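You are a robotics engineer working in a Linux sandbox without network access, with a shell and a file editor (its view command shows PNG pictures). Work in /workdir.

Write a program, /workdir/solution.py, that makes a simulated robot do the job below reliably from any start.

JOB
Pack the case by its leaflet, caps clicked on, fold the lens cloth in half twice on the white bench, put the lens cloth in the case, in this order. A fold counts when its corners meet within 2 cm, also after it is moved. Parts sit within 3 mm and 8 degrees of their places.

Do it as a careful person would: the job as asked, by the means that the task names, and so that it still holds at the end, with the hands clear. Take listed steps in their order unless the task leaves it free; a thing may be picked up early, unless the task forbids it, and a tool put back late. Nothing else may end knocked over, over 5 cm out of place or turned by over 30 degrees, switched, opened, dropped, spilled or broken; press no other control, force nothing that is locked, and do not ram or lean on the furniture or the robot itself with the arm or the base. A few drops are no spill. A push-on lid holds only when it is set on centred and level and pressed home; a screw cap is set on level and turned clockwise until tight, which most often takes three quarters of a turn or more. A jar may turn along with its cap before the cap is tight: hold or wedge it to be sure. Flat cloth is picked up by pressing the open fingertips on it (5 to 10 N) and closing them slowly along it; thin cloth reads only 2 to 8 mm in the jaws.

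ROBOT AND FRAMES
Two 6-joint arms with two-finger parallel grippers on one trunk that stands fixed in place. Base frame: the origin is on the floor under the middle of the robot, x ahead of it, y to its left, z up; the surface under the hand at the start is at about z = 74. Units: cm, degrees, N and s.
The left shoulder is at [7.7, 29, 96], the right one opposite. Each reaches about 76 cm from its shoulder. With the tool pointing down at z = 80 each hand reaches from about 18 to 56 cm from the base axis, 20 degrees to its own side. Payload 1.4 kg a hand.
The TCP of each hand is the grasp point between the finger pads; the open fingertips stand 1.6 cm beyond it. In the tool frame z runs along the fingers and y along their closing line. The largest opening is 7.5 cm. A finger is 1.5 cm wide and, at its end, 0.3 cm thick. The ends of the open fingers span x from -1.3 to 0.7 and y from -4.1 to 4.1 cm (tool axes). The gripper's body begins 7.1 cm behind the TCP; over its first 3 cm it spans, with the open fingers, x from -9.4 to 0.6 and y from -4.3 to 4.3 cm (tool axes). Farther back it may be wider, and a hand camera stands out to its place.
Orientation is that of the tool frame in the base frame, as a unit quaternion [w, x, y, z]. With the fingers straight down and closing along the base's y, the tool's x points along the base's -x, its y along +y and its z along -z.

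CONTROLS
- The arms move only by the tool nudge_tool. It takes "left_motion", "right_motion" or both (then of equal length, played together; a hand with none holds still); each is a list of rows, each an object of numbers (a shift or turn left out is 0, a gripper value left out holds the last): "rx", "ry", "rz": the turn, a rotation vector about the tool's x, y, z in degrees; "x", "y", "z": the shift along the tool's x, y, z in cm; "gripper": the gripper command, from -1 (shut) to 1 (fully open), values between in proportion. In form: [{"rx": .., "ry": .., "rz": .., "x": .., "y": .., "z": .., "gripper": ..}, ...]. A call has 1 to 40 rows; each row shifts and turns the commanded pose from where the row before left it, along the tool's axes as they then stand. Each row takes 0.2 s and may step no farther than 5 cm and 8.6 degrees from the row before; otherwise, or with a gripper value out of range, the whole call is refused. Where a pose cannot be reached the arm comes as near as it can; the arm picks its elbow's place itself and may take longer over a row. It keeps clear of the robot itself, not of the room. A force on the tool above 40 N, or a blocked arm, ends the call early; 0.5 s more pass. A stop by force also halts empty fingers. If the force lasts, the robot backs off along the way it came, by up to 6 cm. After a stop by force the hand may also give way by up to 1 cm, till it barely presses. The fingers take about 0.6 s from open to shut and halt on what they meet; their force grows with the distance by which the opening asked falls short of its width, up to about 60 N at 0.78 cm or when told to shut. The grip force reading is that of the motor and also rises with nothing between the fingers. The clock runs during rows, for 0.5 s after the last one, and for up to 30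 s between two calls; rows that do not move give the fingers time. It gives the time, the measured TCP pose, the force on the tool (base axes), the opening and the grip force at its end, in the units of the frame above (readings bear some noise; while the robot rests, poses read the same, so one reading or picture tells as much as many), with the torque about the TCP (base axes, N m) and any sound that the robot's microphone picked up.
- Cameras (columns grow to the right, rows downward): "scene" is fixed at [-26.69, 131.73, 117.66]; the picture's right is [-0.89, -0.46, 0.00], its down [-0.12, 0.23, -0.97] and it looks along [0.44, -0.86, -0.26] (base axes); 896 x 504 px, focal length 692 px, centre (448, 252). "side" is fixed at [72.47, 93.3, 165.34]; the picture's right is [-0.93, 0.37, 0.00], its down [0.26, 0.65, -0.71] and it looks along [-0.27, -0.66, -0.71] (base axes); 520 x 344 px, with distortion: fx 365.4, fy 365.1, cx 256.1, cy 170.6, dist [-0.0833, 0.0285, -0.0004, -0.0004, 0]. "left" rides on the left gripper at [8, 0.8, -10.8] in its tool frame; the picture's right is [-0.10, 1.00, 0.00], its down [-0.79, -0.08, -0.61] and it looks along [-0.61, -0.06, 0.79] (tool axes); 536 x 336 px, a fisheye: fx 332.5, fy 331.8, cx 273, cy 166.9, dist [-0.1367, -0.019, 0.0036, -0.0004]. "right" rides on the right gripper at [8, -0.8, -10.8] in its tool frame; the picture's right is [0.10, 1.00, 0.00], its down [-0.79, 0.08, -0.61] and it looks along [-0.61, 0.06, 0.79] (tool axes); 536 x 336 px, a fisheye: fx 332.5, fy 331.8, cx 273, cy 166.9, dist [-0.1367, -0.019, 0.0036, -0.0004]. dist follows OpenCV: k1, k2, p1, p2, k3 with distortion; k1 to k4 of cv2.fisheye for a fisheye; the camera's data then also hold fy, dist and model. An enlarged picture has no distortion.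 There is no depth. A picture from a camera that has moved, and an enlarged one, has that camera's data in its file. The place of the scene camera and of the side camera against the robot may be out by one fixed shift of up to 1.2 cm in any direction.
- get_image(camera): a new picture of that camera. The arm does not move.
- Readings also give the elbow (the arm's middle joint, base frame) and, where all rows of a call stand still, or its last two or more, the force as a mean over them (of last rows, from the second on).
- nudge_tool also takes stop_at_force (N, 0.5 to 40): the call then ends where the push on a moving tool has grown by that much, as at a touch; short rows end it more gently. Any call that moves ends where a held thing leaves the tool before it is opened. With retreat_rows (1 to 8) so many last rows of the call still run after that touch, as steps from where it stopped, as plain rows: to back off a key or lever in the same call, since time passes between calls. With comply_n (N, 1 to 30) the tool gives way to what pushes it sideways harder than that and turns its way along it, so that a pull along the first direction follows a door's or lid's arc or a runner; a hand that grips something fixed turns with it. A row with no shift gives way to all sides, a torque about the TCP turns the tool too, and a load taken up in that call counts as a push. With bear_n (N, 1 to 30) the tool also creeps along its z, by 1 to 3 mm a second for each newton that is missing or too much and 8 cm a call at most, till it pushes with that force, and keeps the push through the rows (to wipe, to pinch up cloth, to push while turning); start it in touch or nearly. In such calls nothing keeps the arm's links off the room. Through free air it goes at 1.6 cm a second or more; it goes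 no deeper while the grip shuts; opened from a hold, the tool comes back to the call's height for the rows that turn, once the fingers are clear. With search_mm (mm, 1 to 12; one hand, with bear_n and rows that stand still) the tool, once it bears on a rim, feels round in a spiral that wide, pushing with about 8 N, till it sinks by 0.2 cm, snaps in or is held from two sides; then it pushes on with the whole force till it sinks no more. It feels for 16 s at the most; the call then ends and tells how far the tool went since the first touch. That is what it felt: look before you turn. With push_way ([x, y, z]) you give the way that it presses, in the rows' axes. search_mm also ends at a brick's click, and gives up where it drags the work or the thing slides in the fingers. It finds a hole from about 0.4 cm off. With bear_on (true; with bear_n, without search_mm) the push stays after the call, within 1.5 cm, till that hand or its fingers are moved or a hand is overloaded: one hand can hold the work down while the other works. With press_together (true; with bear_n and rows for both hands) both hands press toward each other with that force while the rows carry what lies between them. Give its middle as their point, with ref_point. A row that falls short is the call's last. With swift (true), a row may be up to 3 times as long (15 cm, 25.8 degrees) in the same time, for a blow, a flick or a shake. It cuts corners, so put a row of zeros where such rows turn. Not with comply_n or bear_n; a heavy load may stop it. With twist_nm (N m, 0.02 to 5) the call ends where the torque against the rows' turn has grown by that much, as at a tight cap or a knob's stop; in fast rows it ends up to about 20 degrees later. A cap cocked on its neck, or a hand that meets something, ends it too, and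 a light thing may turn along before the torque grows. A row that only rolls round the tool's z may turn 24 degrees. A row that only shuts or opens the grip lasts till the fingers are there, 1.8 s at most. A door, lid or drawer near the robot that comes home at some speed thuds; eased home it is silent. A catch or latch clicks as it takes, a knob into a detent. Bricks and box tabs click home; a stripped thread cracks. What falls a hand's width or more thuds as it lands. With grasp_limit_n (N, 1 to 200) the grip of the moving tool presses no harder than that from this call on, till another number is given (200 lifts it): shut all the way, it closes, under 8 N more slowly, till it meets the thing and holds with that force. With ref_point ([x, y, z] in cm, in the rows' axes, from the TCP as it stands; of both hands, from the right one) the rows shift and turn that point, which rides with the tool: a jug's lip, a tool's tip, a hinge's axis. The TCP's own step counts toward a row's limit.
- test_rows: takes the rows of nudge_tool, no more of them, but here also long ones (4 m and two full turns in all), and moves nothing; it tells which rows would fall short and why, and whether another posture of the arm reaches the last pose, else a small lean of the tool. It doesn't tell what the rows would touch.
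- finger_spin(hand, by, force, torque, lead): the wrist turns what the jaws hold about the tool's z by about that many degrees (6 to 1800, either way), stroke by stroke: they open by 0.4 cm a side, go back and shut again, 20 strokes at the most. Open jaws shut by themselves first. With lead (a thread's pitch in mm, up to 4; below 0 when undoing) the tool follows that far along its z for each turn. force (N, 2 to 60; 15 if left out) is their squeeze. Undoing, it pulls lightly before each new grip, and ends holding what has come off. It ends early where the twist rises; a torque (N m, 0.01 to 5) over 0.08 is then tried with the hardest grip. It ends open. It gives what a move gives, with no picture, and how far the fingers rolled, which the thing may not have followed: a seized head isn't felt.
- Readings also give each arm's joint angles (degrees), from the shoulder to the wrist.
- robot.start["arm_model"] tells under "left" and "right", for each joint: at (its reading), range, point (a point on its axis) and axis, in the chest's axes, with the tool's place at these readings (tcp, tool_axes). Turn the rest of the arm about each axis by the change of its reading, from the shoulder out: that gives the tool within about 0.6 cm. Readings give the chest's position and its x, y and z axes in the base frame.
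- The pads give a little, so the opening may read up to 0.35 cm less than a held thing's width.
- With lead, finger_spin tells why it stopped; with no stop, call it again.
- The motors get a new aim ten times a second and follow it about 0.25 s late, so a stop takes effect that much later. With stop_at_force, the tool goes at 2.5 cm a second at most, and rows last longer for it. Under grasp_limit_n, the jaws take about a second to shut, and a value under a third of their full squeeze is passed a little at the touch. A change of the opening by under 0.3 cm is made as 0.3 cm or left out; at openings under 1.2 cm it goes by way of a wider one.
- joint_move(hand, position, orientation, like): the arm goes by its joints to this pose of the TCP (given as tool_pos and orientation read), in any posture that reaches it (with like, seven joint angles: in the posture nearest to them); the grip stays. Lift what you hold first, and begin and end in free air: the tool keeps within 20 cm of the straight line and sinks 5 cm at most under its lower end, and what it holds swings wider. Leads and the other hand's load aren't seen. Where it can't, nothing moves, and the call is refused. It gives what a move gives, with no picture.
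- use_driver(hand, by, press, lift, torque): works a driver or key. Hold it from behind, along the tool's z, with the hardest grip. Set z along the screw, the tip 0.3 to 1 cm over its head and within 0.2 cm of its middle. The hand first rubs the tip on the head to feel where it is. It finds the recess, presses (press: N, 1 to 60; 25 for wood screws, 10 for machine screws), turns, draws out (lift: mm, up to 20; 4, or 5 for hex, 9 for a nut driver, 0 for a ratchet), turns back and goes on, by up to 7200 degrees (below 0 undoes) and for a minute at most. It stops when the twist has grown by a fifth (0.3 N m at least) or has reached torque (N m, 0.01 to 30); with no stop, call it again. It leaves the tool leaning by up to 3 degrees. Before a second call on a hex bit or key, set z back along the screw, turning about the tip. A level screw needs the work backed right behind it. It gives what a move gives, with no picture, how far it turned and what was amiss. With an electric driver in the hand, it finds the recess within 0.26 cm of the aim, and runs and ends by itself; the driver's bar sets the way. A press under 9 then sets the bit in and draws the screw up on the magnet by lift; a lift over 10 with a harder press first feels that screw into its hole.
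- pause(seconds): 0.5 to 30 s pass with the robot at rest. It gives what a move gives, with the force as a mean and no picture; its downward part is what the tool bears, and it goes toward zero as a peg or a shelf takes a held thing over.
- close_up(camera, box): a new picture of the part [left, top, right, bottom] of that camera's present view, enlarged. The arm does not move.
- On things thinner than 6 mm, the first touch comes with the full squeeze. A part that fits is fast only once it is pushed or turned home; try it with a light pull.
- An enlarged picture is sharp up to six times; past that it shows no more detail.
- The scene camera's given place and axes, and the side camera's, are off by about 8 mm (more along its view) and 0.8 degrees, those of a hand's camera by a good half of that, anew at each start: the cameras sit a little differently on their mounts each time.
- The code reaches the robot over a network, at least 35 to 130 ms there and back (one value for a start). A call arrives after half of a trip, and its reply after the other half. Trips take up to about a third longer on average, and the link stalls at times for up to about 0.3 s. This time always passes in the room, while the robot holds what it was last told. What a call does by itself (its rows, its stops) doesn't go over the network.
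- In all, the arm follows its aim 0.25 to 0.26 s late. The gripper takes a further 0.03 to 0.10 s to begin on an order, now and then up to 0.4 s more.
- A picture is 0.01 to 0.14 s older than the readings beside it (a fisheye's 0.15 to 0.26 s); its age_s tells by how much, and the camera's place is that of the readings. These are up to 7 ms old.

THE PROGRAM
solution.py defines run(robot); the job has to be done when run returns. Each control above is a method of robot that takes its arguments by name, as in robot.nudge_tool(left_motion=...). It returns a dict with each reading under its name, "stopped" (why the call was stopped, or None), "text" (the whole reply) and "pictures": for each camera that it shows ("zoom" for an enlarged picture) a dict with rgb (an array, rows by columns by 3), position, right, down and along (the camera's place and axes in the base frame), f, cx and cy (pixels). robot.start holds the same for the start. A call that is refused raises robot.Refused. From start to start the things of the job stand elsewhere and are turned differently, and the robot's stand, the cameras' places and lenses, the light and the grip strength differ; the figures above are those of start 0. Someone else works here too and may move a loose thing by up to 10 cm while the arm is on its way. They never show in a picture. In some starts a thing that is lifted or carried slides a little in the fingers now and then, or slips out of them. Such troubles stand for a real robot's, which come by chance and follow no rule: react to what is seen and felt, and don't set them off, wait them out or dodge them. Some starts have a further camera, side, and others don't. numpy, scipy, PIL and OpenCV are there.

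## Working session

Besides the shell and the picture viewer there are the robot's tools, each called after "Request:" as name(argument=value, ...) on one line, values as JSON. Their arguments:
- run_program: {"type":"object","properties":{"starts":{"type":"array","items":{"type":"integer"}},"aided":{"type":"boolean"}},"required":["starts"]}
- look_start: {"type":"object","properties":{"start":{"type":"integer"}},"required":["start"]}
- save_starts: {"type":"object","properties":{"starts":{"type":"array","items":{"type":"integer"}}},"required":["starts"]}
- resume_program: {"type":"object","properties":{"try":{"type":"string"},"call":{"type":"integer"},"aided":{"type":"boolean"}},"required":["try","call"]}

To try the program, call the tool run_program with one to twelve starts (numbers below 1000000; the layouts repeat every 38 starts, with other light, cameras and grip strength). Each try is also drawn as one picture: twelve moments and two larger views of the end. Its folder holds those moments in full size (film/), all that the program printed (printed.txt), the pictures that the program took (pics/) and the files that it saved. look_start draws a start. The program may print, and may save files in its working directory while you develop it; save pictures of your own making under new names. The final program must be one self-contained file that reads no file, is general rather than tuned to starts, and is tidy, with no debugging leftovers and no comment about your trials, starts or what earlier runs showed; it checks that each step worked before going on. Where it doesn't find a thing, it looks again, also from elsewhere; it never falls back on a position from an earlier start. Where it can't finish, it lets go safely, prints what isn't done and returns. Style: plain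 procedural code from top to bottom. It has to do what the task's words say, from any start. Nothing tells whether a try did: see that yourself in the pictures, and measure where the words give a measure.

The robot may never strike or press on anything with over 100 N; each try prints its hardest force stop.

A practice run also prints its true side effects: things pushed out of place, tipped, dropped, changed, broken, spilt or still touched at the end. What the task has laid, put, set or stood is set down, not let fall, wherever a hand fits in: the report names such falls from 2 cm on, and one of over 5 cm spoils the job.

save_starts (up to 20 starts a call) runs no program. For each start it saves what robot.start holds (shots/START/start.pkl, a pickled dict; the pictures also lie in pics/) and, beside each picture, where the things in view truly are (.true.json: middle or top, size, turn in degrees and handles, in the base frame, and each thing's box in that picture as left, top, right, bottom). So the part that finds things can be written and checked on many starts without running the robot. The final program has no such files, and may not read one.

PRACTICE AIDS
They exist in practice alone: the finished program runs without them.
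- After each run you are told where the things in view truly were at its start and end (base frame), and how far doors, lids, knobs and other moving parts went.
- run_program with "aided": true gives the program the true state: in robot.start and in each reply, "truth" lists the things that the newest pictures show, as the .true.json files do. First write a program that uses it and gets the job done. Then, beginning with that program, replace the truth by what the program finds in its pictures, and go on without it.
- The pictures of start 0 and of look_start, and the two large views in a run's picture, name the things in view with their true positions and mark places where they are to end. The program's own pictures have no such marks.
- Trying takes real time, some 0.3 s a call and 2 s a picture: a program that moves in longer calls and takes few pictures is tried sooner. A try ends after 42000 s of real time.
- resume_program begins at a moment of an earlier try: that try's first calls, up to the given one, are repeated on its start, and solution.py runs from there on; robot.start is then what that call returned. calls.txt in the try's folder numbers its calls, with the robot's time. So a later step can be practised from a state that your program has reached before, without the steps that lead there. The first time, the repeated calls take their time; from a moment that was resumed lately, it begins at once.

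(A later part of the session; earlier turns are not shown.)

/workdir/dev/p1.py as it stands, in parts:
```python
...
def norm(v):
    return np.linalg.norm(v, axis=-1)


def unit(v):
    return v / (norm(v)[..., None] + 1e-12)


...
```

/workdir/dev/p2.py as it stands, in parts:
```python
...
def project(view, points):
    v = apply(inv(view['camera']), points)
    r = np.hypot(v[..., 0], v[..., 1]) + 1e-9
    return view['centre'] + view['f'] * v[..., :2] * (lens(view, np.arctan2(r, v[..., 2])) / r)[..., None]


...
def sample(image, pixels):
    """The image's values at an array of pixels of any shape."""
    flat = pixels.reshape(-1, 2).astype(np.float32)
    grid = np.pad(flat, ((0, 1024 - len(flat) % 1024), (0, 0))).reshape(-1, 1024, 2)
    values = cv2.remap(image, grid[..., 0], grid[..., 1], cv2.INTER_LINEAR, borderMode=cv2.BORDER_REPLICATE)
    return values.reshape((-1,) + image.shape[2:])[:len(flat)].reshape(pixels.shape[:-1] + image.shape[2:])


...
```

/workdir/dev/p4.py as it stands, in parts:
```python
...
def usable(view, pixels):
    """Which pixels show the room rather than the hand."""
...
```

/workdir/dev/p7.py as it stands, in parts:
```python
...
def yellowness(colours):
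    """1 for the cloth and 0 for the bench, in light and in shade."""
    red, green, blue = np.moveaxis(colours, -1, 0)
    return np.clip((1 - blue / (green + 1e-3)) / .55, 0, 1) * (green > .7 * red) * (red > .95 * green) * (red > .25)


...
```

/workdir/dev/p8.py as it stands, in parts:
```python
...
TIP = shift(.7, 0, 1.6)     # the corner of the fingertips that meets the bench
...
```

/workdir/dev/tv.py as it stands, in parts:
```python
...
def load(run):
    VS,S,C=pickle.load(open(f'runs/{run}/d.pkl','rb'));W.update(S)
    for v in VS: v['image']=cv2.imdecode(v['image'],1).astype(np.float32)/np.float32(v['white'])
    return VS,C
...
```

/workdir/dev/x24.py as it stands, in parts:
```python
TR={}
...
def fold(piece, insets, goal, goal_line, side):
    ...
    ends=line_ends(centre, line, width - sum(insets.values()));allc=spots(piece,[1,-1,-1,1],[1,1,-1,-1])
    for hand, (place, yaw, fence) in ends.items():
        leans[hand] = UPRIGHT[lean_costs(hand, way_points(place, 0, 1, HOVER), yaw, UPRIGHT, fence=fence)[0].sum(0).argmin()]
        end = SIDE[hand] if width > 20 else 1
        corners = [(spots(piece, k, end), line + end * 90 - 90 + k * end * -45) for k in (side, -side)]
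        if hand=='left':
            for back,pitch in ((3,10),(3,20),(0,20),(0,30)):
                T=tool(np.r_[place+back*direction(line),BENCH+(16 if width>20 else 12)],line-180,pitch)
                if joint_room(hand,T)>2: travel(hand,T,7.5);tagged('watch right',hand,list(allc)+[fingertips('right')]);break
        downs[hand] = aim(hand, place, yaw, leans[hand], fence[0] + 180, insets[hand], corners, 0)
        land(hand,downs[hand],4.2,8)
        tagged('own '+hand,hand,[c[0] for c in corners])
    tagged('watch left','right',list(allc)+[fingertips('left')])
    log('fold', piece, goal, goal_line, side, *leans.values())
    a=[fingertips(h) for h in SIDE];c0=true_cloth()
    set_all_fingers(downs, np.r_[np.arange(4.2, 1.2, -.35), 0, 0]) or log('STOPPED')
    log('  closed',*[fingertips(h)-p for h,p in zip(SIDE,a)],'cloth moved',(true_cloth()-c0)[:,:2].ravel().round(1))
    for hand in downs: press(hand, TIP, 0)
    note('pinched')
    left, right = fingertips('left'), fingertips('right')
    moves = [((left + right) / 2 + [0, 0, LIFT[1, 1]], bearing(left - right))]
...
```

Request:
run_program(starts=[23,14,8,11,5,4,30,61], aided=true)

```text
start 23: the program ran to its end; ended at 241 s after 159 calls; force stops 0; side effects: none; picture: runs/048_start23/film.png
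truly, at the start (base frame, cm): polish tin middle [35.1, -39.2, 75.6], turned 99.0 degrees; eye loupe middle [44.4, -17.0, 75.8], turned 0.0 degrees; lens brush middle [43.0, -9.6, 77.8], turned -24.0 degrees; dust blower middle [37.4, -20.7, 78.6], turned -95.0 degrees; swab tube middle [32.8, -27.6, 77.5], turned -59.0 degrees; lens cleaner middle [43.8, -31.3, 78.1], turned 73.0 degrees; cleaner cap middle [41.1, 3.3, 75.3], turned -56.0 degrees; swab cap middle [33.9, 7.1, 74.7], turned -25.0 degrees; polish cap middle [33.4, -12.1, 74.6], turned 20.0 degrees; lens cloth middle [51.1, 27.5, 74.0], its own corners [[40.8, 45.5, 74.1], [33.4, 18.4, 74.1], [60.6, 10.4, 74.1], [68.1, 37.5, 74.1]], 100% lying open; white bench top [64.0, 3.5, 74.0], turned -90.0 degrees; case top [58.0, -20.9, 74.5], turned -90.0 degrees; blue case middle [58.0, -14.5, 75.2], turned -90.0 degrees
truly, at the end (base frame, cm): polish tin middle [35.1, -39.2, 75.6], turned 99.0 degrees; eye loupe middle [44.4, -17.0, 75.8], turned 0.0 degrees; lens brush middle [43.0, -9.6, 77.8], turned -24.0 degrees; dust blower middle [37.4, -20.7, 78.6], turned -95.0 degrees; swab tube middle [32.8, -27.6, 77.5], turned -59.0 degrees; lens cleaner middle [43.8, -31.3, 78.1], turned 73.0 degrees; cleaner cap middle [41.1, 3.3, 75.3], turned -56.0 degrees; swab cap middle [33.9, 7.1, 74.7], turned -25.0 degrees; polish cap middle [33.4, -12.1, 74.6], turned 20.0 degrees; lens cloth middle [41.4, 14.7, 74.8], its own corners [[47.5, 25.8, 74.1], [47.1, 22.4, 74.1], [45.6, 7.7, 74.1], [52.0, 12.4, 74.1]], 37% lying open; white bench top [64.0, 3.5, 74.0], turned -90.0 degrees; case top [58.0, -20.9, 74.5], turned -90.0 degrees; blue case middle [58.0, -14.5, 75.2], turned -90.0 degrees

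start 14: the program ran to its end; ended at 304 s after 185 calls; force stops 0; side effects: none; picture: runs/048_start14/film.png
truly, at the start (base frame, cm): polish tin middle [41.4, -38.1, 75.6], turned -83.0 degrees; eye loupe middle [48.7, -14.3, 75.8], turned -99.0 degrees; lens brush middle [47.9, -7.1, 77.8], turned -152.0 degrees; dust blower middle [57.4, -45.2, 78.6], turned 39.0 degrees; swab tube middle [49.5, -30.1, 77.5], turned 164.0 degrees; lens cleaner middle [42.0, -27.0, 78.1], turned -85.0 degrees; cleaner cap middle [38.3, 5.8, 75.3], turned 114.0 degrees; swab cap middle [45.7, 2.6, 74.7], turned -108.0 degrees; polish cap middle [39.2, -13.2, 74.6], turned -110.0 degrees; lens cloth middle [58.0, 28.8, 74.0], its own corners [[45.1, 44.9, 74.1], [41.9, 17.0, 74.1], [70.0, 13.3, 74.1], [73.3, 41.2, 74.1]], 100% lying open; white bench top [69.0, 3.5, 74.0], turned -90.0 degrees; case top [63.0, -20.9, 74.5], turned -90.0 degrees; blue case middle [63.0, -14.5, 75.2], turned -90.0 degrees
truly, at the end (base frame, cm): polish tin middle [41.4, -38.1, 75.6], turned -83.0 degrees; eye loupe middle [48.7, -14.3, 75.8], turned -99.0 degrees; lens brush middle [47.9, -7.1, 77.8], turned -152.0 degrees; dust blower middle [57.4, -45.2, 78.6], turned 39.0 degrees; swab tube middle [49.5, -30.1, 77.5], turned 164.0 degrees; lens cleaner middle [42.0, -27.0, 78.1], turned -85.0 degrees; cleaner cap middle [38.3, 5.8, 75.3], turned 114.0 degrees; swab cap middle [45.7, 2.6, 74.7], turned -108.0 degrees; polish cap middle [39.2, -13.2, 74.6], turned -110.0 degrees; lens cloth middle [46.0, 17.0, 74.4], its own corners [[54.9, 21.4, 74.1], [50.8, 23.6, 74.1], [52.7, 23.7, 74.1], [52.6, 24.5, 74.1]], 30% lying open; white bench top [69.0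, 3.5, 74.0], turned -90.0 degrees; case top [63.0, -20.9, 74.5], turned -90.0 degrees; blue case middle [63.0, -14.5, 75.2], turned -90.0 degrees

start 8: the program ran to its end; ended at 308 s after 187 calls; force stops 0; side effects: none; picture: runs/048_start8/film.png
truly, at the start (base frame, cm): polish tin middle [41.1, -10.8, 75.6], turned -3.0 degrees; eye loupe middle [34.8, -17.7, 75.8], turned 104.0 degrees; lens brush middle [42.3, -1.6, 77.8], turned 65.0 degrees; dust blower middle [47.3, -39.2, 78.6], turned 63.0 degrees; swab tube middle [33.3, -25.3, 77.5], turned -130.0 degrees; lens cleaner middle [42.4, -24.7, 78.1], turned -38.0 degrees; cleaner cap middle [41.7, 9.1, 75.3], turned -91.0 degrees; swab cap middle [32.6, 3.0, 74.7], turned 162.0 degrees; polish cap middle [43.9, -18.2, 74.6], turned 85.0 degrees; lens cloth middle [54.9, 33.3, 74.0], its own corners [[37.9, 45.0, 74.1], [43.1, 17.3, 74.1], [71.0, 22.0, 74.1], [65.9, 49.7, 74.1]], 100% lying open; white bench top [64.0, 8.5, 74.0], turned -90.0 degrees; case top [58.0, -15.9, 74.5], turned -90.0 degrees; blue case middle [58.0, -9.5, 75.2], turned -90.0 degrees
truly, at the end (base frame, cm): polish tin middle [41.1, -10.8, 75.6], turned -3.0 degrees; eye loupe middle [34.8, -17.7, 75.8], turned 104.0 degrees; lens brush middle [42.3, -1.6, 77.8], turned 65.0 degrees; dust blower middle [47.3, -39.2, 78.6], turned 63.0 degrees; swab tube middle [33.3, -25.3, 77.5], turned -130.0 degrees; lens cleaner middle [42.4, -24.7, 78.1], turned -38.0 degrees; cleaner cap middle [41.7, 9.1, 75.3], turned -91.0 degrees; swab cap middle [32.6, 3.0, 74.7], turned 162.0 degrees; polish cap middle [43.9, -18.2, 74.6], turned 85.0 degrees; lens cloth middle [42.1, 18.4, 74.7], its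 own corners [[47.8, 29.2, 74.1], [46.2, 28.4, 74.1], [46.9, 15.3, 74.1], [52.1, 12.7, 74.7]], 34% lying open; white bench top [64.0, 8.5, 74.0], turned -90.0 degrees; case top [58.0, -15.9, 74.5], turned -90.0 degrees; blue case middle [58.0, -9.5, 75.2], turned -90.0 degrees

start 11: the program ran to its end; ended at 237 s after 163 calls; force stops 0; side effects: none; picture: runs/048_start11/film.png
truly, at the start (base frame, cm): polish tin middle [38.0, -22.0, 75.6], turned -149.0 degrees; eye loupe middle [39.4, -46.9, 75.8], turned -65.0 degrees; lens brush middle [28.4, -19.5, 77.8], turned 173.0 degrees; dust blower middle [30.0, -39.6, 78.6], turned -156.0 degrees; swab tube middle [38.0, -32.6, 77.5], turned -173.0 degrees; lens cleaner middle [34.2, -14.1, 78.1], turned 105.0 degrees; cleaner cap middle [33.0, -5.1, 75.3], turned 153.0 degrees; swab cap middle [38.8, -6.2, 74.7], turned -56.0 degrees; polish cap middle [29.2, -28.3, 74.6], turned 79.0 degrees; lens cloth middle [51.2, 20.3, 74.0], its own corners [[39.4, 37.3, 74.1], [34.4, 9.7, 74.1], [62.2, 4.1, 74.1], [67.3, 31.7, 74.1]], 100% lying open; white bench top [59.0, -6.5, 74.0], turned -90.0 degrees; case top [53.0, -30.9, 74.5], turned -90.0 degrees; blue case middle [53.0, -24.5, 75.2], turned -90.0 degrees
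truly, at the end (base frame, cm): polish tin middle [38.0, -22.0, 75.6], turned -149.0 degrees; eye loupe middle [39.4, -46.9, 75.8], turned -65.0 degrees; lens brush middle [28.4, -19.5, 77.8], turned 173.0 degrees; dust blower middle [30.0, -39.6, 78.6], turned -156.0 degrees; swab tube middle [38.0, -32.6, 77.5], turned -173.0 degrees; lens cleaner middle [34.2, -14.1, 78.1], turned 105.0 degrees; cleaner cap middle [33.0, -5.1, 75.3], turned 153.0 degrees; swab cap middle [38.8, -6.2, 74.7], turned -56.0 degrees; polish cap middle [29.2, -28.3, 74.6], turned 79.0 degrees; lens cloth middle [37.2, 6.6, 74.8], its own corners [[42.2, 17.7, 74.2], [41.4, 17.0, 74.1], [38.4, 1.6, 74.1], [47.3, 2.1, 74.1]], 34% lying open; white bench top [59.0, -6.5, 74.0], turned -90.0 degrees; case top [53.0, -30.9, 74.5], turned -90.0 degrees; blue case middle [53.0, -24.5, 75.2], turned -90.0 degrees

start 5: the program ran to its end; ended at 291 s after 180 calls; force stops 0; side effects: none; picture: runs/048_start5/film.png
truly, at the start (base frame, cm): polish tin middle [38.4, -30.8, 75.6], turned 38.0 degrees; eye loupe middle [37.1, -14.2, 75.8], turned -1.0 degrees; lens brush middle [30.1, -13.9, 77.8], turned -83.0 degrees; dust blower middle [44.8, -44.4, 78.6], turned 178.0 degrees; swab tube middle [28.4, -23.6, 77.5], turned 72.0 degrees; lens cleaner middle [37.7, -4.5, 78.1], turned 145.0 degrees; cleaner cap middle [31.8, 7.7, 75.3], turned 27.0 degrees; swab cap middle [33.0, 2.2, 74.7], turned 22.0 degrees; polish cap middle [36.9, -22.5, 74.6], turned -29.0 degrees; lens cloth middle [47.9, 27.9, 74.0], its own corners [[32.5, 41.6, 74.1], [34.2, 13.5, 74.1], [62.5, 14.7, 74.1], [60.8, 42.8, 74.1]], 100% lying open; white bench top [59.0, 3.5, 74.0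], turned -90.0 degrees; case top [53.0, -20.9, 74.5], turned -90.0 degrees; blue case middle [53.0, -14.5, 75.2], turned -90.0 degrees
truly, at the end (base frame, cm): polish tin middle [38.4, -30.8, 75.6], turned 38.0 degrees; eye loupe middle [37.1, -14.2, 75.8], turned -1.0 degrees; lens brush middle [30.1, -13.9, 77.8], turned -83.0 degrees; dust blower middle [44.8, -44.4, 78.6], turned 178.0 degrees; swab tube middle [28.4, -23.6, 77.5], turned 72.0 degrees; lens cleaner middle [37.7, -4.5, 78.1], turned 145.0 degrees; cleaner cap middle [31.8, 7.7, 75.3], turned 27.0 degrees; swab cap middle [33.0, 2.2, 74.7], turned 22.0 degrees; polish cap middle [36.9, -22.5, 74.6], turned -29.0 degrees; lens cloth middle [32.9, 25.4, 74.2], its own corners [[39.1, 40.7, 74.1], [39.7, 12.6, 74.1], [37.9, 10.1, 74.1], [40.7, 38.1, 74.1]], 53% lying open; white bench top [59.0, 3.5, 74.0], turned -90.0 degrees; case top [53.0, -20.9, 74.5], turned -90.0 degrees

start 4: the program ran to its end; ended at 249 s after 173 calls; force stops 0; side effects: none; picture: runs/048_start4/film.png
truly, at the start (base frame, cm): polish tin middle [31.2, -34.3, 75.6], turned -82.0 degrees; eye loupe middle [37.9, -22.4, 75.8], turned -93.0 degrees; lens brush middle [37.7, -28.2, 77.8], turned 51.0 degrees; dust blower middle [34.0, -43.2, 78.6], turned 106.0 degrees; swab tube middle [38.0, -8.8, 77.5], turned -84.0 degrees; lens cleaner middle [29.7, -26.4, 78.1], turned -116.0 degrees; cleaner cap middle [36.3, -3.0, 75.3], turned 171.0 degrees; swab cap middle [28.4, -4.0, 74.7], turned -64.0 degrees; polish cap middle [29.4, -19.3, 74.6], turned -78.0 degrees; lens cloth middle [47.6, 25.7, 74.0], its own corners [[33.2, 40.5, 74.1], [32.8, 12.4, 74.1], [61.1, 11.4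, 74.1], [61.6, 39.5, 74.1]], 100% lying open; white bench top [59.0, -1.5, 74.0], turned -90.0 degrees; case top [53.0, -25.9, 74.5], turned -90.0 degrees; blue case middle [53.0, -19.5, 75.2], turned -90.0 degrees
truly, at the end (base frame, cm): polish tin middle [31.2, -34.3, 75.6], turned -82.0 degrees; eye loupe middle [37.9, -22.4, 75.8], turned -93.0 degrees; lens brush middle [37.7, -28.2, 77.8], turned 51.0 degrees; dust blower middle [34.0, -43.2, 78.6], turned 106.0 degrees; swab tube middle [38.0, -8.8, 77.5], turned -84.0 degrees; lens cleaner middle [29.7, -26.4, 78.1], turned -116.0 degrees; cleaner cap middle [36.3, -3.0, 75.3], turned 171.0 degrees; swab cap middle [28.4, -4.0, 74.7], turned -64.0 degrees; polish cap middle [29.4, -19.3, 74.6], turned -78.0 degrees; lens cloth middle [37.1, 6.7, 75.0], its own corners [[42.4, 17.5, 74.1], [41.6, 15.6, 74.1], [43.9, 5.9, 74.1], [47.4, 3.5, 74.5]], 33% lying open; white bench top [59.0, -1.5, 74.0], turned -90.0 degrees; case top [53.0, -25.9, 74.5], turned -90.0 degrees; blue case middle [53.0, -19.5, 75.2], turned -90.0 degrees

start 30: the program ran to its end; ended at 266 s after 178 calls; force stops 0; side effects: none; picture: runs/048_start30/film.png
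truly, at the start (base frame, cm): polish tin middle [40.2, -47.1, 75.6], turned -83.0 degrees; eye loupe middle [38.0, -30.1, 75.8], turned 155.0 degrees; lens brush middle [36.6, -22.4, 77.8], turned -58.0 degrees; dust blower middle [31.2, -43.0, 78.6], turned -77.0 degrees; swab tube middle [24.5, -21.0, 77.5], turned 141.0 degrees; lens cleaner middle [35.8, -13.5, 78.1], turned 143.0 degrees; cleaner cap middle [41.7, -3.5, 75.3], turned -29.0 degrees; swab cap middle [30.8, -3.3, 74.7], turned 1.0 degrees; polish cap middle [30.8, -22.9, 74.6], turned -96.0 degrees; lens cloth middle [46.5, 15.8, 74.0], its own corners [[27.8, 24.5, 74.1], [37.6, -1.7, 74.1], [64.3, 7.4, 74.1], [54.6, 33.8, 74.1]], 100% lying open; white bench top [59.0, -6.5, 74.0], turned -90.0 degrees; case top [53.0, -30.9, 74.5], turned -90.0 degrees; blue case middle [53.0, -24.5, 75.2], turned -90.0 degrees
truly, at the end (base frame, cm): polish tin middle [40.2, -47.1, 75.6], turned -83.0 degrees; eye loupe middle [38.0, -30.1, 75.8], turned 155.0 degrees; lens brush middle [36.6, -22.4, 77.8], turned -58.0 degrees; dust blower middle [31.2, -43.0, 78.6], turned -77.0 degrees; swab tube middle [24.5, -21.0, 77.5], turned 141.0 degrees; lens cleaner middle [35.8, -13.5, 78.1], turned 143.0 degrees; cleaner cap middle [41.7, -3.5, 75.3], turned -29.0 degrees; swab cap middle [33.0, -7.9, 74.7], turned -2.0 degrees; polish cap middle [30.8, -22.9, 74.6], turned -96.0 degrees; lens cloth middle [36.2, 7.9, 74.4], its own corners [[42.7, 14.5, 74.4], [41.9, 14.9, 74.1], [43.2, 15.0, 74.1], [43.1, 13.7, 74.4]], 27% lying open; white bench top [59.0, -6.5, 74.0], turned -90.0 degrees; case top [53.0, -30.9, 74.5], turned -90.0 degrees; blue case middle [53.0, -24.5, 75.2], turned -90.0 degrees

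start 61: the program ran to its end; ended at 249 s after 160 calls; force stops 0; side effects: none; picture: runs/048_start61/film.png
truly, at the start (base frame, cm): polish tin middle [35.1, -39.2, 75.6], turned 99.0 degrees; eye loupe middle [44.4, -17.0, 75.8], turned 0.0 degrees; lens brush middle [43.0, -9.6, 77.8], turned -24.0 degrees; dust blower middle [37.4, -20.7, 78.6], turned -95.0 degrees; swab tube middle [32.8, -27.6, 77.5], turned -59.0 degrees; lens cleaner middle [43.8, -31.3, 78.1], turned 73.0 degrees; cleaner cap middle [41.1, 3.3, 75.3], turned -56.0 degrees; swab cap middle [33.9, 7.1, 74.7], turned -25.0 degrees; polish cap middle [33.4, -12.1, 74.6], turned 20.0 degrees; lens cloth middle [51.1, 27.5, 74.0], its own corners [[40.8, 45.5, 74.1], [33.4, 18.4, 74.1], [60.6, 10.4, 74.1], [68.1, 37.5, 74.1]], 100% lying open; white bench top [64.0, 3.5, 74.0], turned -90.0 degrees; case top [58.0, -20.9, 74.5], turned -90.0 degrees; blue case middle [58.0, -14.5, 75.2], turned -90.0 degrees
truly, at the end (base frame, cm): polish tin middle [35.1, -39.2, 75.6], turned 99.0 degrees; eye loupe middle [44.4, -17.0, 75.8], turned 0.0 degrees; lens brush middle [43.0, -9.6, 77.8], turned -24.0 degrees; dust blower middle [37.4, -20.7, 78.6], turned -95.0 degrees; swab tube middle [32.8, -27.6, 77.5], turned -59.0 degrees; lens cleaner middle [43.8, -31.3, 78.1], turned 73.0 degrees; cleaner cap middle [41.1, 3.3, 75.3], turned -56.0 degrees; swab cap middle [33.9, 7.1, 74.7], turned -25.0 degrees; polish cap middle [33.4, -12.1, 74.6], turned 20.0 degrees; lens cloth middle [41.2, 14.3, 75.0], its own corners [[47.9, 24.1, 74.1], [45.2, 23.7, 74.1], [46.4, 10.9, 74.1], [50.8, 9.4, 77.6]], 33% lying open; white bench top [64.0, 3.5, 74.0], turned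 -90.0 degrees; case top [58.0, -20.9, 74.5], turned -90.0 degrees; blue case middle [58.0, -14.5, 75.2], turned -90.0 degrees
```

```bash
cd /workdir; for s in 23 14 8 11; do echo "== $s"; grep -v -e '   fit' -e settle -e cost -e FLAT -e '^flat' runs/048_start$s/log.txt | cut -c1-190; done
```

```text
== 23
aim right [60.27  9.92] [33.38 17.97] [-1.07 -0.  ]
  land right [-0.17 -0.05  0.76] [0.12 0.26 0.12] [-0.04  0.13 -0.14] cloth moved [0. 0. 0. 0. 0. 0. 0. 0.]
aim left [66.82 37.1 ] [40.16 44.93] [0.32 0.06]
  land left [-0.08  0.11  0.96] [-0.04  0.   -0.11] [-0.36  0.01 -0.78] cloth moved [0.1 0.  0.  0.  0.  0.  0.  0. ]
fold (array([49.74, 27.37]), 73.3007583618164, 28.11505889892578, 28.474245071411133) [45.25 15.18] 0 1 [ 0. 35.  0.] [ 0. 15.  0.]
  closed [-0.13  0.01 -0.02] [-0.17  0.05 -0.03] cloth moved [ 1.3 -0.4  1.6 -0.6 -1.7  0.6 -2.2  0.8]
pinched      u [  8.3  15.5  -8.4 -15.4] v [ 17.  -10.3 -17.   10.2] z [0.1 0.1 0.1 0.1] max [24.7 24.8] w 0.19 0.19 67
step15       u [-3.1  3.7  3.5 -4.1] v [ 13.8 -13.4 -13.6  13.2] z [3.  1.9 1.6 3.6] max [1.3 0.4] w 0.19 0.17 68
rel          u [-14.2  14.   14.1 -14. ] v [ 0.4  0.8  0.3 -1.5] z [0.1 0.1 0.1 0.1] max [1.9 0.5] w 3.57 3.57 76
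strip rect [44.86 20.75] [88.94 13.53 28.09] 2
STRIP call 81 (array([44.86, 20.75]), 88.93909454345703, 13.530003547668457, 28.092323303222656)
aim right [32.01 27.97] [60.18 27.07] [ 0.94 -0.  ]
  land right [ 0.01 -0.04  0.82] [0.06 0.15 0.09] [ 0.06 -0.14 -0.11] cloth moved [0. 0. 0. 0. 0. 0. 0. 0.]
aim left [31.71 28.17] None [ 0. -0.]
  land left [-0.07 -0.02  0.7 ] [-0.18  0.06 -0.24] [-0.49  0.17 -0.65] cloth moved [-0.1  0.1  0.   0.  -0.1  0.  -0.1  0. ]
fold (array([44.86, 20.75]), 88.93909454345703, 13.530003547668457, 28.092323303222656) [34.53 18.  ] 90 -1 [ 0. 35.  0.] [ 0. 35.  0.]
  closed [ 0.04  0.   -0.01] [-0.12  0.1  -0.  ] cloth moved [-2.2  1.   1.  -0.9  0.  -1.6 -0.5 -0.2]
pinched      u [ 12.3 -12.6 -13.7  13.9] v [ 1.8  0.2 -0.9 -1.2] z [0.1 0.1 0.1 0.1] max [3.4 1.6] w 0.17 0.17 115
step15       u [-0.  -1.5 -3.8  5.4] v [ 7.4  4.8 -8.9 -3.5] z [2.8 2.9 0.1 0.1] max [12.5 14.2] w 0.17 0.17 116
rel          u [-0.5 -0.9 -2.4  4. ] v [ 8.7  5.3 -9.4 -4.7] z [0.1 0.1 0.1 0.1] max [14.1 14.8] w 3.57 3.57 124
packet rect [41.61 14.26] [94.67 21.35 16.43] 2
PACKET call 129 (array([41.61, 14.26]), 184.66685819625854, 16.428382873535156, 21.345699310302734)
== 14
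aim right None [34.75 12.78] [-0.  0.]
  land right [0.04 0.14 0.67] [0.22 0.28 0.34] [-0.31  0.05 -0.48] cloth moved [0. 0. 0. 0. 0. 0. 0. 0.]
aim left [64.72 36.49] [37.29 40.44] [0.78 0.69]
  land left [-0.02  0.07  0.99] [-0.19  0.09 -0.03] [-0.49  0.15 -0.53] cloth moved [0. 0. 0. 0. 0. 0. 0. 0.]
fold (array([50.17, 25.05]), 83.19868469238281, 27.788049697875977, 28.382463455200195) [50.25 13.2 ] 0 1 [ 0. 35.  0.] [ 0. 15.  0.]
  closed [-0.42 -0.01 -0.  ] [-0.24  0.04 -0.07] cloth moved [ 2.  -0.2  1.6 -0.1 -1.8  0.1 -1.9  0.2]
pinched      u [ 10.5  14.  -10.6 -13.8] v [ 15.7 -12.2 -15.7  12.3] z [0.1 0.1 0.1 0.1] max [24.5 24.8] w 0.17 0.17 88
step15       u [-1.2  2.6  0.1 -1.6] v [ 14.8 -12.9 -14.8  12.9] z [4.2 2.7 2.7 1.8] max [3.1 3.1] w 0.17 0.17 89
rel          u [-14.8  13.2  14.8 -13.2] v [-2.1  1.   1.   0.1] z [0.1 0.2 0.1 0.1] max [2.7 1.7] w 3.57 3.57 97
strip rect [49.95 19.25] [86.39 14.79 28.73] 3
STRIP call 104 (array([49.95, 19.25]), 86.38612365722656, 14.793211936950684, 28.72597885131836)
aim right [36.5  25.44] [63.27 23.85] [-0.36  0.  ]
  land right [-0.02  0.06  1.09] [-0.12 -0.1  -0.07] [-0.33 -0.16 -0.42] cloth moved [0. 0. 0. 0. 0. 0. 0. 0.]
aim left [36.09 26.61] [63.19 26.05] [-0.72 -0.78]
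  land left [-0.14 -0.01  0.94] [-0.13  0.09 -0.15] [-0.34  0.18 -0.49] cloth moved [0. 0. 0. 0. 0. 0. 0. 0.]
fold (array([49.95, 19.25]), 86.38612365722656, 14.793211936950684, 28.72597885131836) [39.37 18.  ] 90 -1 [ 0. 45.  0.] [ 0. 25.  0.]
  closed [-0.17 -0.03 -0.06] [ 0.03  0.06 -0.01] cloth moved [-1.6 -0.2  1.1 -0.3  1.   0.  -2.1  0.8]
pinched      u [ 13.4 -11.6 -13.4  11.5] v [-2.5  0.7  1.   0.9] z [0.1 0.2 0.1 0.1] max [3.9 1.7] w 0.15 0.15 138
step15       u [ 1.1 -1.2 -1.1  1.2] v [-2.1  0.2  0.7  1.1] z [1.7 4.5 2.9 3.9] max 4.3 w 0.15 0.15 139
rel          u [ 2.2 -1.9 -0.  -0.1] v [-1.9  0.3  0.4  1.2] z [0.1 0.1 0.1 0.1] max 4.7 w 3.55 3.55 147
packet rect [46.01 17.07] [86.35 14.6  15.05] 3
PACKET call 154 (array([46.01, 17.07]), 176.34777069091797, 15.04814624786377, 14.596936225891113)
== 8
aim right [57.46 14.17] [29.98 16.96] [-0.56 -0.  ]
  land right [-0.04  0.1   0.74] [-0.03  0.08  0.  ] [-0.16 -0.12 -0.28] cloth moved [0. 0. 0. 0. 0. 0. 0. 0.]
aim left [59.02 42.52] [31.55 44.99] [0.71 0.59]
  land left [ 0.02 -0.1   0.79] [ 0.02 -0.04 -0.19] [-0.12 -0.09 -0.34] cloth moved [ 0.   0.   0.   0.   0.   0.  -0.1  0. ]
fold (array([44.6 , 29.82]), 84.23736572265625, 28.66607666015625, 28.7664852142334) [45.5  17.11] 0 1 [ 0. 35.  0.] [ 0. 15.  0.]
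  closed [-0.09  0.   -0.03] [-0.17 -0.   -0.02] cloth moved [ 1.4 -0.2  1.6 -0.2 -1.8  0.3 -2.2  0.4]
pinched      u [ 11.3  13.3 -11.5 -13.2] v [ 15.2 -13.  -15.2  13. ] z [0.1 0.1 0.1 0.1] max [24.7 24.9] w 0.16 0.18 91
step15       u [-1.3  1.9  1.  -1.7] v [ 14.  -13.8 -14.   13.8] z [2.6 2.2 1.8 3.5] max [1. 1.] w 0.16 0.18 92
rel          u [-14.1  14.1  14.  -14.1] v [ 0.7  0.6  0.3 -1.7] z [0.1 0.2 0.1 0.1] max [2.4 0.3] w 3.57 3.58 100
strip rect [45.13 22.63] [89.45 13.52 28.64] 2
STRIP call 105 (array([45.13, 22.63]), 89.454345703125, 13.523173332214355, 28.64153480529785)
aim right [32.18 29.41] [60.04 29.14] [0.92 0.  ]
  land right [-0.09  0.05  0.87] [-0.22  0.08 -0.09] [-0.38 -0.16 -0.34] cloth moved [0. 0. 0. 0. 0. 0. 0. 0.]
aim left [31.86 29.66] [58.85 30.14] [ 0.2  -0.32]
  land left [-0.13 -0.13  0.64] [ 0.17 -0.09 -0.23] [ 0.08  0.02 -0.37] cloth moved [0. 0. 0. 0. 0. 0. 0. 0.]
fold (array([45.13, 22.63]), 89.454345703125, 13.523173332214355, 28.64153480529785) [34.64 22.  ] 90 -1 [-12.  45.   0.] [ 0. 35.  0.]
  closed [-0.21 -0.07  0.02] [-0.02  0.14  0.  ] cloth moved [-1.8  0.5  1.6 -0.5  0.4 -0.8 -0.6 -0.1]
pinched      u [ 12.5 -12.4 -13.5  13.6] v [ 1.5  0.3 -0.2 -1.5] z [0.1 0.1 0.1 0.1] max [3.2 1.2] w 0.16 0.16 140
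step15       u [ 0.7 -0.9 -5.   5.2] v [ 6.4  5.4 -5.4 -6.4] z [2.9 3.4 0.1 0.1] max 13.9 w 0.16 0.16 141
rel          u [-0.5 -2.  -1.4  3.9] v [ 7.8  7.  -6.1 -8.7] z [0.1 0.1 0.1 0.7] max [17.1 13.1] w 3.57 3.57 149
packet rect [41.99 18.76] [94.48 19.25 17.1 ] 3
PACKET call 156 (array([41.99, 18.76]), 184.48460626602173, 17.097917556762695, 19.2481746673584)
== 11
aim right [62.38  4.23] [34.55 10.35] [-0.01  0.19]
  land right [ 0.07 -0.04  0.78] [0.14 0.32 0.47] [0.04 0.21 0.16] cloth moved [0. 0. 0. 0. 0. 0. 0. 0.]
aim left [66.61 31.14] [39.63 37.02] [0.7  0.36]
  land left [0.03 0.15 0.94] [ 0.01  0.06 -0.18] [-0.16  0.13 -0.39] cloth moved [0. 0. 0. 0. 0. 0. 0. 0.]
fold (array([51.05, 20.26]), 78.69007110595703, 28.28004264831543, 28.231016159057617) [44.38  7.53] 20 1 [ 0. 35.  0.] [ 0. 15.  0.]
  closed [-0.17  0.   -0.04] [-0.37  0.05 -0.07] cloth moved [ 1.3 -0.2  1.5 -0.3 -1.5  0.5 -2.1  0.7]
pinched      u [  3.8  17.7  -3.8 -17.7] v [ 18.6  -5.9 -18.7   5.9] z [0.1 0.1 0.1 0.1] max [24.9 25. ] w 0.19 0.19 64
step15       u [-7.4  8.8  7.  -8.5] v [ 12.  -10.6 -12.3  11. ] z [3.3 2.6 2.2 4.4] max [1.9 2.4] w 0.19 0.19 65
rel          u [-14.2  14.   14.1 -13.9] v [ 0.3  0.5  0.5 -1.3] z [0.1 0.1 0.1 0.1] max [1.6 0.1] w 3.56 3.56 73
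strip rect [42.63 12.92] [107.77  14.13  28.39] 3
STRIP call 80 (array([42.63, 12.92]), 107.77132225036621, 14.132184028625488, 28.385896682739258)
aim right [26.92 16.01] [54.49 25.24] [0.7  0.52]
  land right [ 0.01 -0.    0.75] [0.09 0.1  0.43] [ 0.   -0.    0.25] cloth moved [ 0.  -0.1  0.   0.   0.   0.   0.   0. ]
aim left [27.77 15.26] None [-0. -0.]
  land left [-0.14 -0.01  0.53] [-0.19 -0.07 -0.19] [-0.32  0.02 -0.29] cloth moved [0.  0.1 0.  0.  0.  0.  0.  0. ]
fold (array([42.63, 12.92]), 107.77132225036621, 14.132184028625488, 28.385896682739258) [29.95 10.  ] 90 -1 [ 0. 35.  0.] [ 0. 35.  0.]
  closed [0.13 0.06 0.01] [-0.42 -0.15 -0.04] cloth moved [-1.9 -0.4  1.5  0.3  0.5 -0.5 -0.4 -0.5]
pinched      u [ 11.4 -11.8 -12.8  13.2] v [ 5.2 -3.8 -4.7  3.4] z [0.1 0.1 0.1 0.1] max [2.5 1.3] w 0.15 0.15 115
step15       u [-2.1 -2.3 -4.1  8.5] v [ 6.5  6.  -9.4 -3.2] z [3.2 3.5 0.1 0.1] max [14.7 15.9] w 0.15 0.15 116
rel          u [-0.1 -0.9 -3.9  5. ] v [ 8.1  7.4 -8.  -7.5] z [0.2 0.1 0.1 0.1] max [16.4 15.7] w 3.56 3.56 124
packet rect [37.39  7.47] [96.58 19.03 17.02] 4
PACKET call 133 (array([37.39,  7.47]), 186.5819435119629, 17.018386840820312, 19.03386116027832)
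```

```bash
cd /workdir; for s in 5 4 30 61; do echo "== $s"; grep -e '^aim' -e '^step15' -e '^rel' -e Trace -e Troub runs/048_start$s/log.txt | cut -c1-150; done
cat > dev/t60.py <<'EOF'
from tv import *
VS,C=load(sys.argv[1]);rows=[]
for k in (1,2):
    row=[]
    for tag in ('hover right','watch right','own left','watch left'):
        v=[v for v in VS if v.get('tag')==(k,tag) and v['dist'] is not None]
        im=(v[0]['image'][...,::-1]*200).clip(0,255).astype(np.uint8) if v else np.zeros((336,536,3),np.uint8)
        im=cv2.resize(im,None,fx=.88,fy=.88);cv2.putText(im,f'{k} {tag}',(4,14),0,.5,(0,0,255));row.append(im)
    rows.append(np.hstack(row))
cv2.imwrite('v/a.png',np.vstack(rows))
EOF
cd dev; python3 t60.py 048_start8
```

```text
== 5
aim right None [26.49 11.83] [ 0.   -0.39]
aim left [54.79 37.81] [27.2  39.49] [1.45 0.76]
step15       u [  9.8  16.3  -9.6 -16.5] v [ 17.1 -10.3 -17.1  10.2] z [0.1 0.1 0.1 0.1] max [27.2 26.7] w 1.94 1.94 87
rel          u [  9.8  16.3  -9.6 -16.5] v [ 17.1 -10.3 -17.1  10.2] z [0.1 0.1 0.1 0.1] max [27.2 26.7] w 3.34 3.34 95
aim right [26.71 11.87] None [-0.    0.11]
aim left [28.17 39.7 ] [54.64 37.19] [-0.29 -2.09]
step15       u [ 0.1 -0.4 -0.   0.2] v [ 15.3 -12.7 -15.3  12.7] z [4.4 2.8 5.1 3.2] max [2.9 3.5] w 0.16 0.22 136
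rel          u [-0.3  0.3 -1.5  1.3] v [ 15.3 -12.8 -15.3  12.7] z [0.1 0.1 0.1 0.1] max [3.1 3.1] w 3.56 3.6 144
== 4
aim right [60.71 12.12] [32.18 13.31] [0.11 0.52]
aim left [60.11 38.72] [32.62 40.07] [0.48 0.68]
step15       u [-5.   5.6  4.4 -5. ] v [ 13.2 -12.8 -13.3  12.9] z [2.9 2.1 1.8 3.7] max [0.9 1.3] w 0.16 0.16 77
rel          u [-14.2  14.   14.2 -13.9] v [ 0.5  0.6  0.1 -1.2] z [0.1 0.1 0.1 0.1] max [1.7 0.5] w 3.56 3.56 85
aim right [26.8  15.58] [53.84 24.98] [0.77 0.28]
aim left [26.94 14.84] [52.86 24.3 ] [-0.01 -0.09]
step15       u [-1.6 -1.6 -3.1  6.3] v [ 6.1  4.1 -6.4 -3.8] z [3.4 3.7 0.1 0.1] max 13.1 w 0.16 0.16 127
rel          u [-1.4 -2.2  0.1  3.6] v [ 6.9  5.  -4.7 -7.1] z [0.1 0.1 0.1 0.5] max 14.9 w 3.36 3.56 135
== 30
aim right [64.75  7.65] [37.95 -1.45] [-0.77 -0.  ]
aim left [53.81 32.85] [27.71 24.15] [1.16 0.4 ]
step15       u [ 1.7  0.1 -0.8 -1. ] v [ 13.8 -14.  -13.9  14.1] z [3.  2.6 2.4 3.8] max [2.8 0.9] w 0.14 0.17 74
rel          u [-13.9  14.1  14.  -14.1] v [-0.   0.5  0.8 -1.2] z [0.2 0.1 0.1 0.1] max [1.2 0.3] w 3.54 3.57 82
aim right [27.45 15.26] [54.92 24.45] [1.08 0.39]
aim left [27.77 14.9 ] [53.5  23.56] [ 0.14 -0.28]
step15       u [ 2.1 -2.3 -2.3  2.4] v [ 0.  -0.1  0.1 -0.1] z [4.  3.4 2.4 2.8] max 4.7 w 0.17 0.17 132
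rel          u [-0.  -0.8  0.5  0.4] v [-0.   0.4  0.5 -0.8] z [0.4 0.1 0.1 0.4] max 1.7 w 3.57 3.57 140
== 61
aim right [59.87  9.76] [33.33 17.62] [-1.01 -0.43]
aim left [66.26 36.76] [39.92 44.64] [0.62 0.37]
step15       u [-3.6  4.4  3.  -4. ] v [ 13.6 -13.2 -13.8  13.3] z [2.8 2.  1.7 3.5] max [0.9 1.6] w 0.19 0.17 65
rel          u [-14.1  14.1  14.1 -14. ] v [ 0.6  0.6  0.3 -1.4] z [0.1 0.2 0.1 0.1] max [2.  0.3] w 3.59 3.57 73
aim right [33.86 25.84] [62.15 25.34] [0.91 0.  ]
aim left [33.7  26.17] None [0. 0.]
step15       u [-0.6 -2.5 -5.4  8.5] v [ 5.6  5.5 -3.4 -7.6] z [2.7 3.1 0.1 0.1] max [16.2  9.8] w 0.17 0.17 113
rel          u [ 0.3 -2.4 -1.2  3.2] v [ 7.1  6.7 -6.1 -7.6] z [0.1 0.1 0.1 3.6] max [15.4 12.9] w 3.57 3.57 121
```

View /workdir/v/a.png

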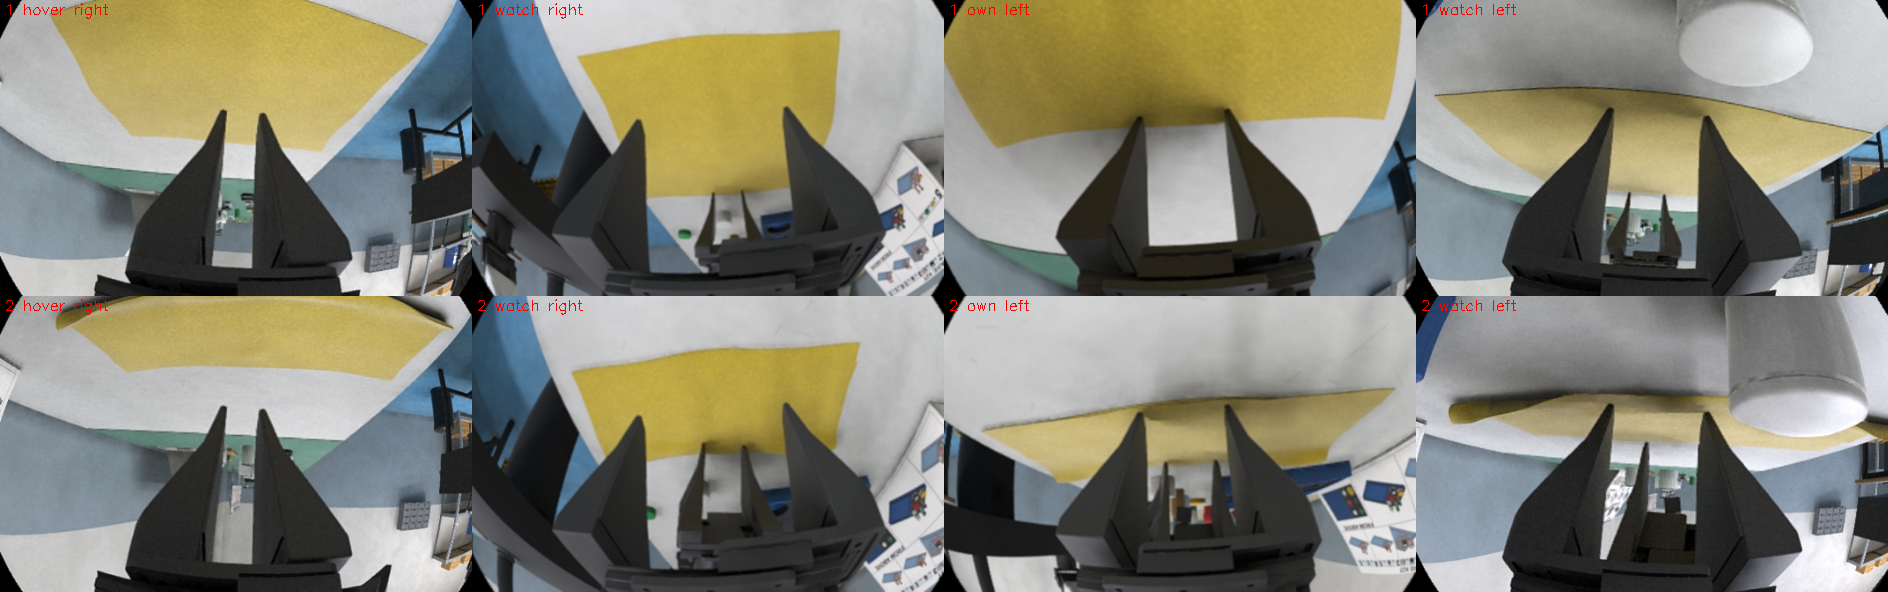

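```bash
cd /workdir/dev; cat > t61.py <<'EOF'
from tv import *
import re
def corner_px(v,c,others,z=74.1):
    # line fit of both edges near corner c, on rectified plane
    L=[]
    for o in others:
        e=unit(o[:2]-c[:2]);n=np.array([-e[1],e[0]]);n=n*np.sign(n@(others.mean(0)[:2]-c[:2]))
        pts=[]
        for s in np.arange(.2,3.5,.15):
            t=np.arange(-2,2,.02)
            pts.append(s)
        L.append((e,n))
    d=unit(unit(c-others[0])+unit(c-others[1]))[:2];a=np.array([-d[1],d[0]])
    ah,As=np.arange(-4,3,.03),np.arange(-5,5,.03)
    P=c[:2]+ah[:,None,None]*d+As[:,None]*a;px=project(v,np.dstack([P,np.full(P.shape[:2],z)]))
    seen=usable(v,px);y=yellowness(sample(v['image'],px))*seen
    wd=(y>.5).sum(1)*.03;rows=np.flatnonzero((wd>.6)&(wd<3)&(ah>ah[np.flatnonzero(wd>.2).max(initial=0)]-1.6))
    if len(rows)<10: return None
    lo=np.array([As[y[r]>.5].min() for r in rows]);hi=np.array([As[y[r]>.5].max() for r in rows])
    top=np.flatnonzero(wd>.2).max()
    if top>len(ah)-8 or not seen[norm(P-P[top,y[top]>.5].mean(0))<.7].all(): return None
    p,q=np.polyfit(ah[rows],lo,1),np.polyfit(ah[rows],hi,1);t=(q[1]-p[1])/(p[0]-q[0])
    return c[:2]+t*d+np.polyval(p,t)*a
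if __name__=='__main__':
  for s in (23,14,8,11,4,30,61,5):
    VS,C=load(f'048_start{s}');TR=pickle.load(open(f'runs/048_start{s}/tr.pkl','rb'));h=TR[1,'step15'];print('==',s,'hang L',round(h[3,2]-h[0,2],1),'R',round(h[2,2]-h[1,2],1))
    for tag in ('hover left','own left','watch left','hover right','own right','watch right'):
        v=[v for v in VS if v.get('tag')==(1,tag) and v['dist'] is not None]
        if not v: continue
        v=v[0];c=v['truth'];u=unit(c[3,:2]-c[0,:2]);F2=np.c_[u,[-u[1],u[0]]];out=[]
        for i in range(4):
            p=corner_px(v,c[i],c[[i-1,(i+1)%4]]);out.append('      -      ' if p is None else '%13s'%((p-c[i,:2])@F2))
        hand=tag.split()[1];t=(v['tips'][hand]@TIP)[:2,3] if 'tips' in v else None
        print('%12s'%tag,*out,'' if t is None else 'tip-mid %.2f'%((t-c[[0,3] if hand=='left' else [1,2],:2].mean(0))@u))
EOF
python3 t61.py
```

```text
== 23 hang L 0.6 R -0.3
  hover left [-0.71 -0.51]       -             -       [-0.95 -0.49] 
    own left [-0.58 -1.17]       -             -       [-2.55 -1.65] tip-mid -1.18
  watch left       -       [ 0.29 -1.06] [-0.65 -1.44]       -       tip-mid -1.18
 hover right [-0.38  1.11] [-0.1  -0.54] [ 0.07 -0.69]   [0.47 0.89] 
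   own right       -       [ 0.19 -1.07] [-0.59 -1.42]       -       tip-mid -0.11
== 14 hang L -2.4 R 0.0
  hover left   [-0.8 -0.3]       -             -       [-1.08 -0.58] 
    own left [-0.82 -0.61]       -             -       [-2.05 -1.47] tip-mid -1.43
  watch left       -       [ 0.45 -0.89] [-2.23 -1.84]       -       tip-mid -1.43
 hover right [ 0.13 -0.23] [-0.17 -0.23]       -       [-0.48 -1.01] 
   own right       -       [ 0.43 -0.9 ] [-2.25 -1.85]       -       tip-mid -0.59
 watch right [-0.58 -0.07]       -             -       [-0.8   0.19] tip-mid -0.59
== 8 hang L 0.9 R -0.4
  hover left [-0.49 -0.18]       -             -       [-0.86  0.04] 
    own left [-0.48 -0.41]       -             -       [-1.25 -0.81] tip-mid -0.69
  watch left       -       [ 0.66 -0.91] [-0.76 -1.15]       -       tip-mid -0.69
 hover right [ 0.41 -0.25] [ 0.19 -0.44] [-0.05 -0.58] [ 0.26 -0.29] 
   own right       -       [ 0.6  -0.89] [-0.76 -1.16]       -       tip-mid -0.09
 watch right [-0.49  0.23]       -             -       [-0.85  0.49] tip-mid -0.09
== 11 hang L 1.1 R -0.4
  hover left [-0.02  0.03]       -             -       [-0.38 -0.44] 
    own left [-0.02 -0.18]       -             -       [-1.07 -0.9 ] tip-mid -0.35
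  watch left       -       [-0.46  0.71] [-0.32 -0.37]       -       tip-mid -0.35
 hover right [-0.29  2.73] [-0.24  0.54]   [0.36 0.06]   [0.97 1.95] 
   own right       -       [-0.46  0.62] [-0.29 -0.38]       -       tip-mid 0.08
== 4 hang L 0.8 R -0.3
  hover left [-0.84 -0.2 ]       -             -       [-1.28 -0.6 ] 
    own left [-0.87 -0.43]       -             -       [-2.2  -1.44] tip-mid -1.20
  watch left       -       [-0.78  0.55] [-1.11 -0.22]       -       tip-mid -1.20
 hover right [-1.2   3.11] [-0.9   0.78] [-0.2   0.58]   [0.29 2.72] 
   own right       -       [-0.73  0.61] [-1.08 -0.23]       -       tip-mid -0.58
 watch right [-0.73 -0.02]       -             -       [-1.12  0.07] tip-mid -0.58
== 30 hang L 0.8 R -0.2
  hover left [-0.47 -0.1 ]       -             -       [-0.86 -0.4 ] 
    own left [-0.59 -0.1 ]       -             -       [-1.4  -0.63] tip-mid -1.02
  watch left       -             -       [ 0.31 -0.36]       -       tip-mid -1.02
 hover right   [0.05 1.84]   [0.14 0.02] [ 0.76 -0.04]   [1.4  2.15] 
   own right       -       [ 2.97 -0.31] [ 0.31 -0.26]       -       tip-mid 0.37
 watch right [-0.2   0.24]       -             -       [-0.53  0.24] tip-mid 0.37
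== 61 hang L 0.7 R -0.3
  hover left [-0.89 -0.86]       -             -       [-1.35 -0.99] 
    own left [-0.77 -1.32]       -             -       [-2.48 -1.79] tip-mid -1.43
  watch left       -       [ 0.26 -1.27] [-1.04 -1.64]       -       tip-mid -1.43
 hover right [-0.29  0.09] [-0.08 -0.9 ] [-0.29 -0.93] [-0.07 -0.16] 
   own right       -       [ 0.34 -1.26] [-1.04 -1.73]       -       tip-mid -0.53
== 5 hang L 0.0 R 0.0
  hover left [-0.46  0.32]       -             -       [-0.7  -0.08] 
    own left [-0.52  0.16]       -             -       [-1.28 -0.73] tip-mid -0.68
  watch left       -         [0.08 1.29]       -             -       tip-mid -0.68
 hover right       -       [-0.25  0.41]       -         [0.52 1.74] 
   own right       -         [0.08 1.29]       -             -       tip-mid -0.58
 watch right [-0.88  0.51]       -             -       [-0.81  0.45] tip-mid -0.58
```

```bash
cd /workdir; grep -n -e '!' runs/048_start5/log.txt | cut -c1-260 | head; grep -v -e '   fit' runs/048_start14/log.txt | sed -n '1,22p' | cut -c1-150 | grep -n -e FLAT -e '!' ; cut -c1-110 runs/048_start14/calls.txt | sed -n '95,135p'; grep STRIP runs/048_start30/log.txt; grep -n -c . runs/048_start30/calls.txt
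```

```text
15:   ! 82 stopped in row 7 (left hand): the held thing left the tool; the commanded pose is now the measured one stopped in row 7 (left hand): the held thing left the tool; the commanded pose is now the measured one
5:FLAT call 53 (array([50.17, 25.05]), 83.19868469238281, 27.788049697875977, 28.382463455200195)
95 170.9 s close_up
96 171.0 s get_image
97 171.1 s get_image
98 174.3 s nudge_tool
99 174.4 s get_image
100 175.8 s nudge_tool
101 177.1 s nudge_tool
102 177.2 s get_image
103 180.2 s nudge_tool
104 180.2 s get_image
105 188.2 s nudge_tool
106 189.3 s nudge_tool
107 190.6 s nudge_tool
108 192.6 s nudge_tool
109 194.2 s nudge_tool
110 195.8 s nudge_tool
111 198.7 s nudge_tool
112 200.5 s nudge_tool
113 200.5 s get_image
114 207.0 s nudge_tool
115 210.6 s nudge_tool
116 210.7 s get_image
117 215.2 s nudge_tool
118 215.2 s get_image
119 223.7 s nudge_tool
120 223.9 s get_image
121 230.1 s nudge_tool
122 237.0 s nudge_tool
123 237.0 s get_image
124 237.1 s get_image
125 238.7 s nudge_tool
126 240.1 s nudge_tool
127 240.2 s get_image
128 241.6 s nudge_tool
129 241.7 s get_image
130 241.8 s get_image
131 241.8 s close_up
132 242.1 s close_up
133 242.2 s get_image
134 247.7 s nudge_tool
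135 247.7 s get_image
STRIP call 89 (array([42.6 , 12.59]), 107.49575805664062, 14.438457489013672, 28.16400718688965)
178
```

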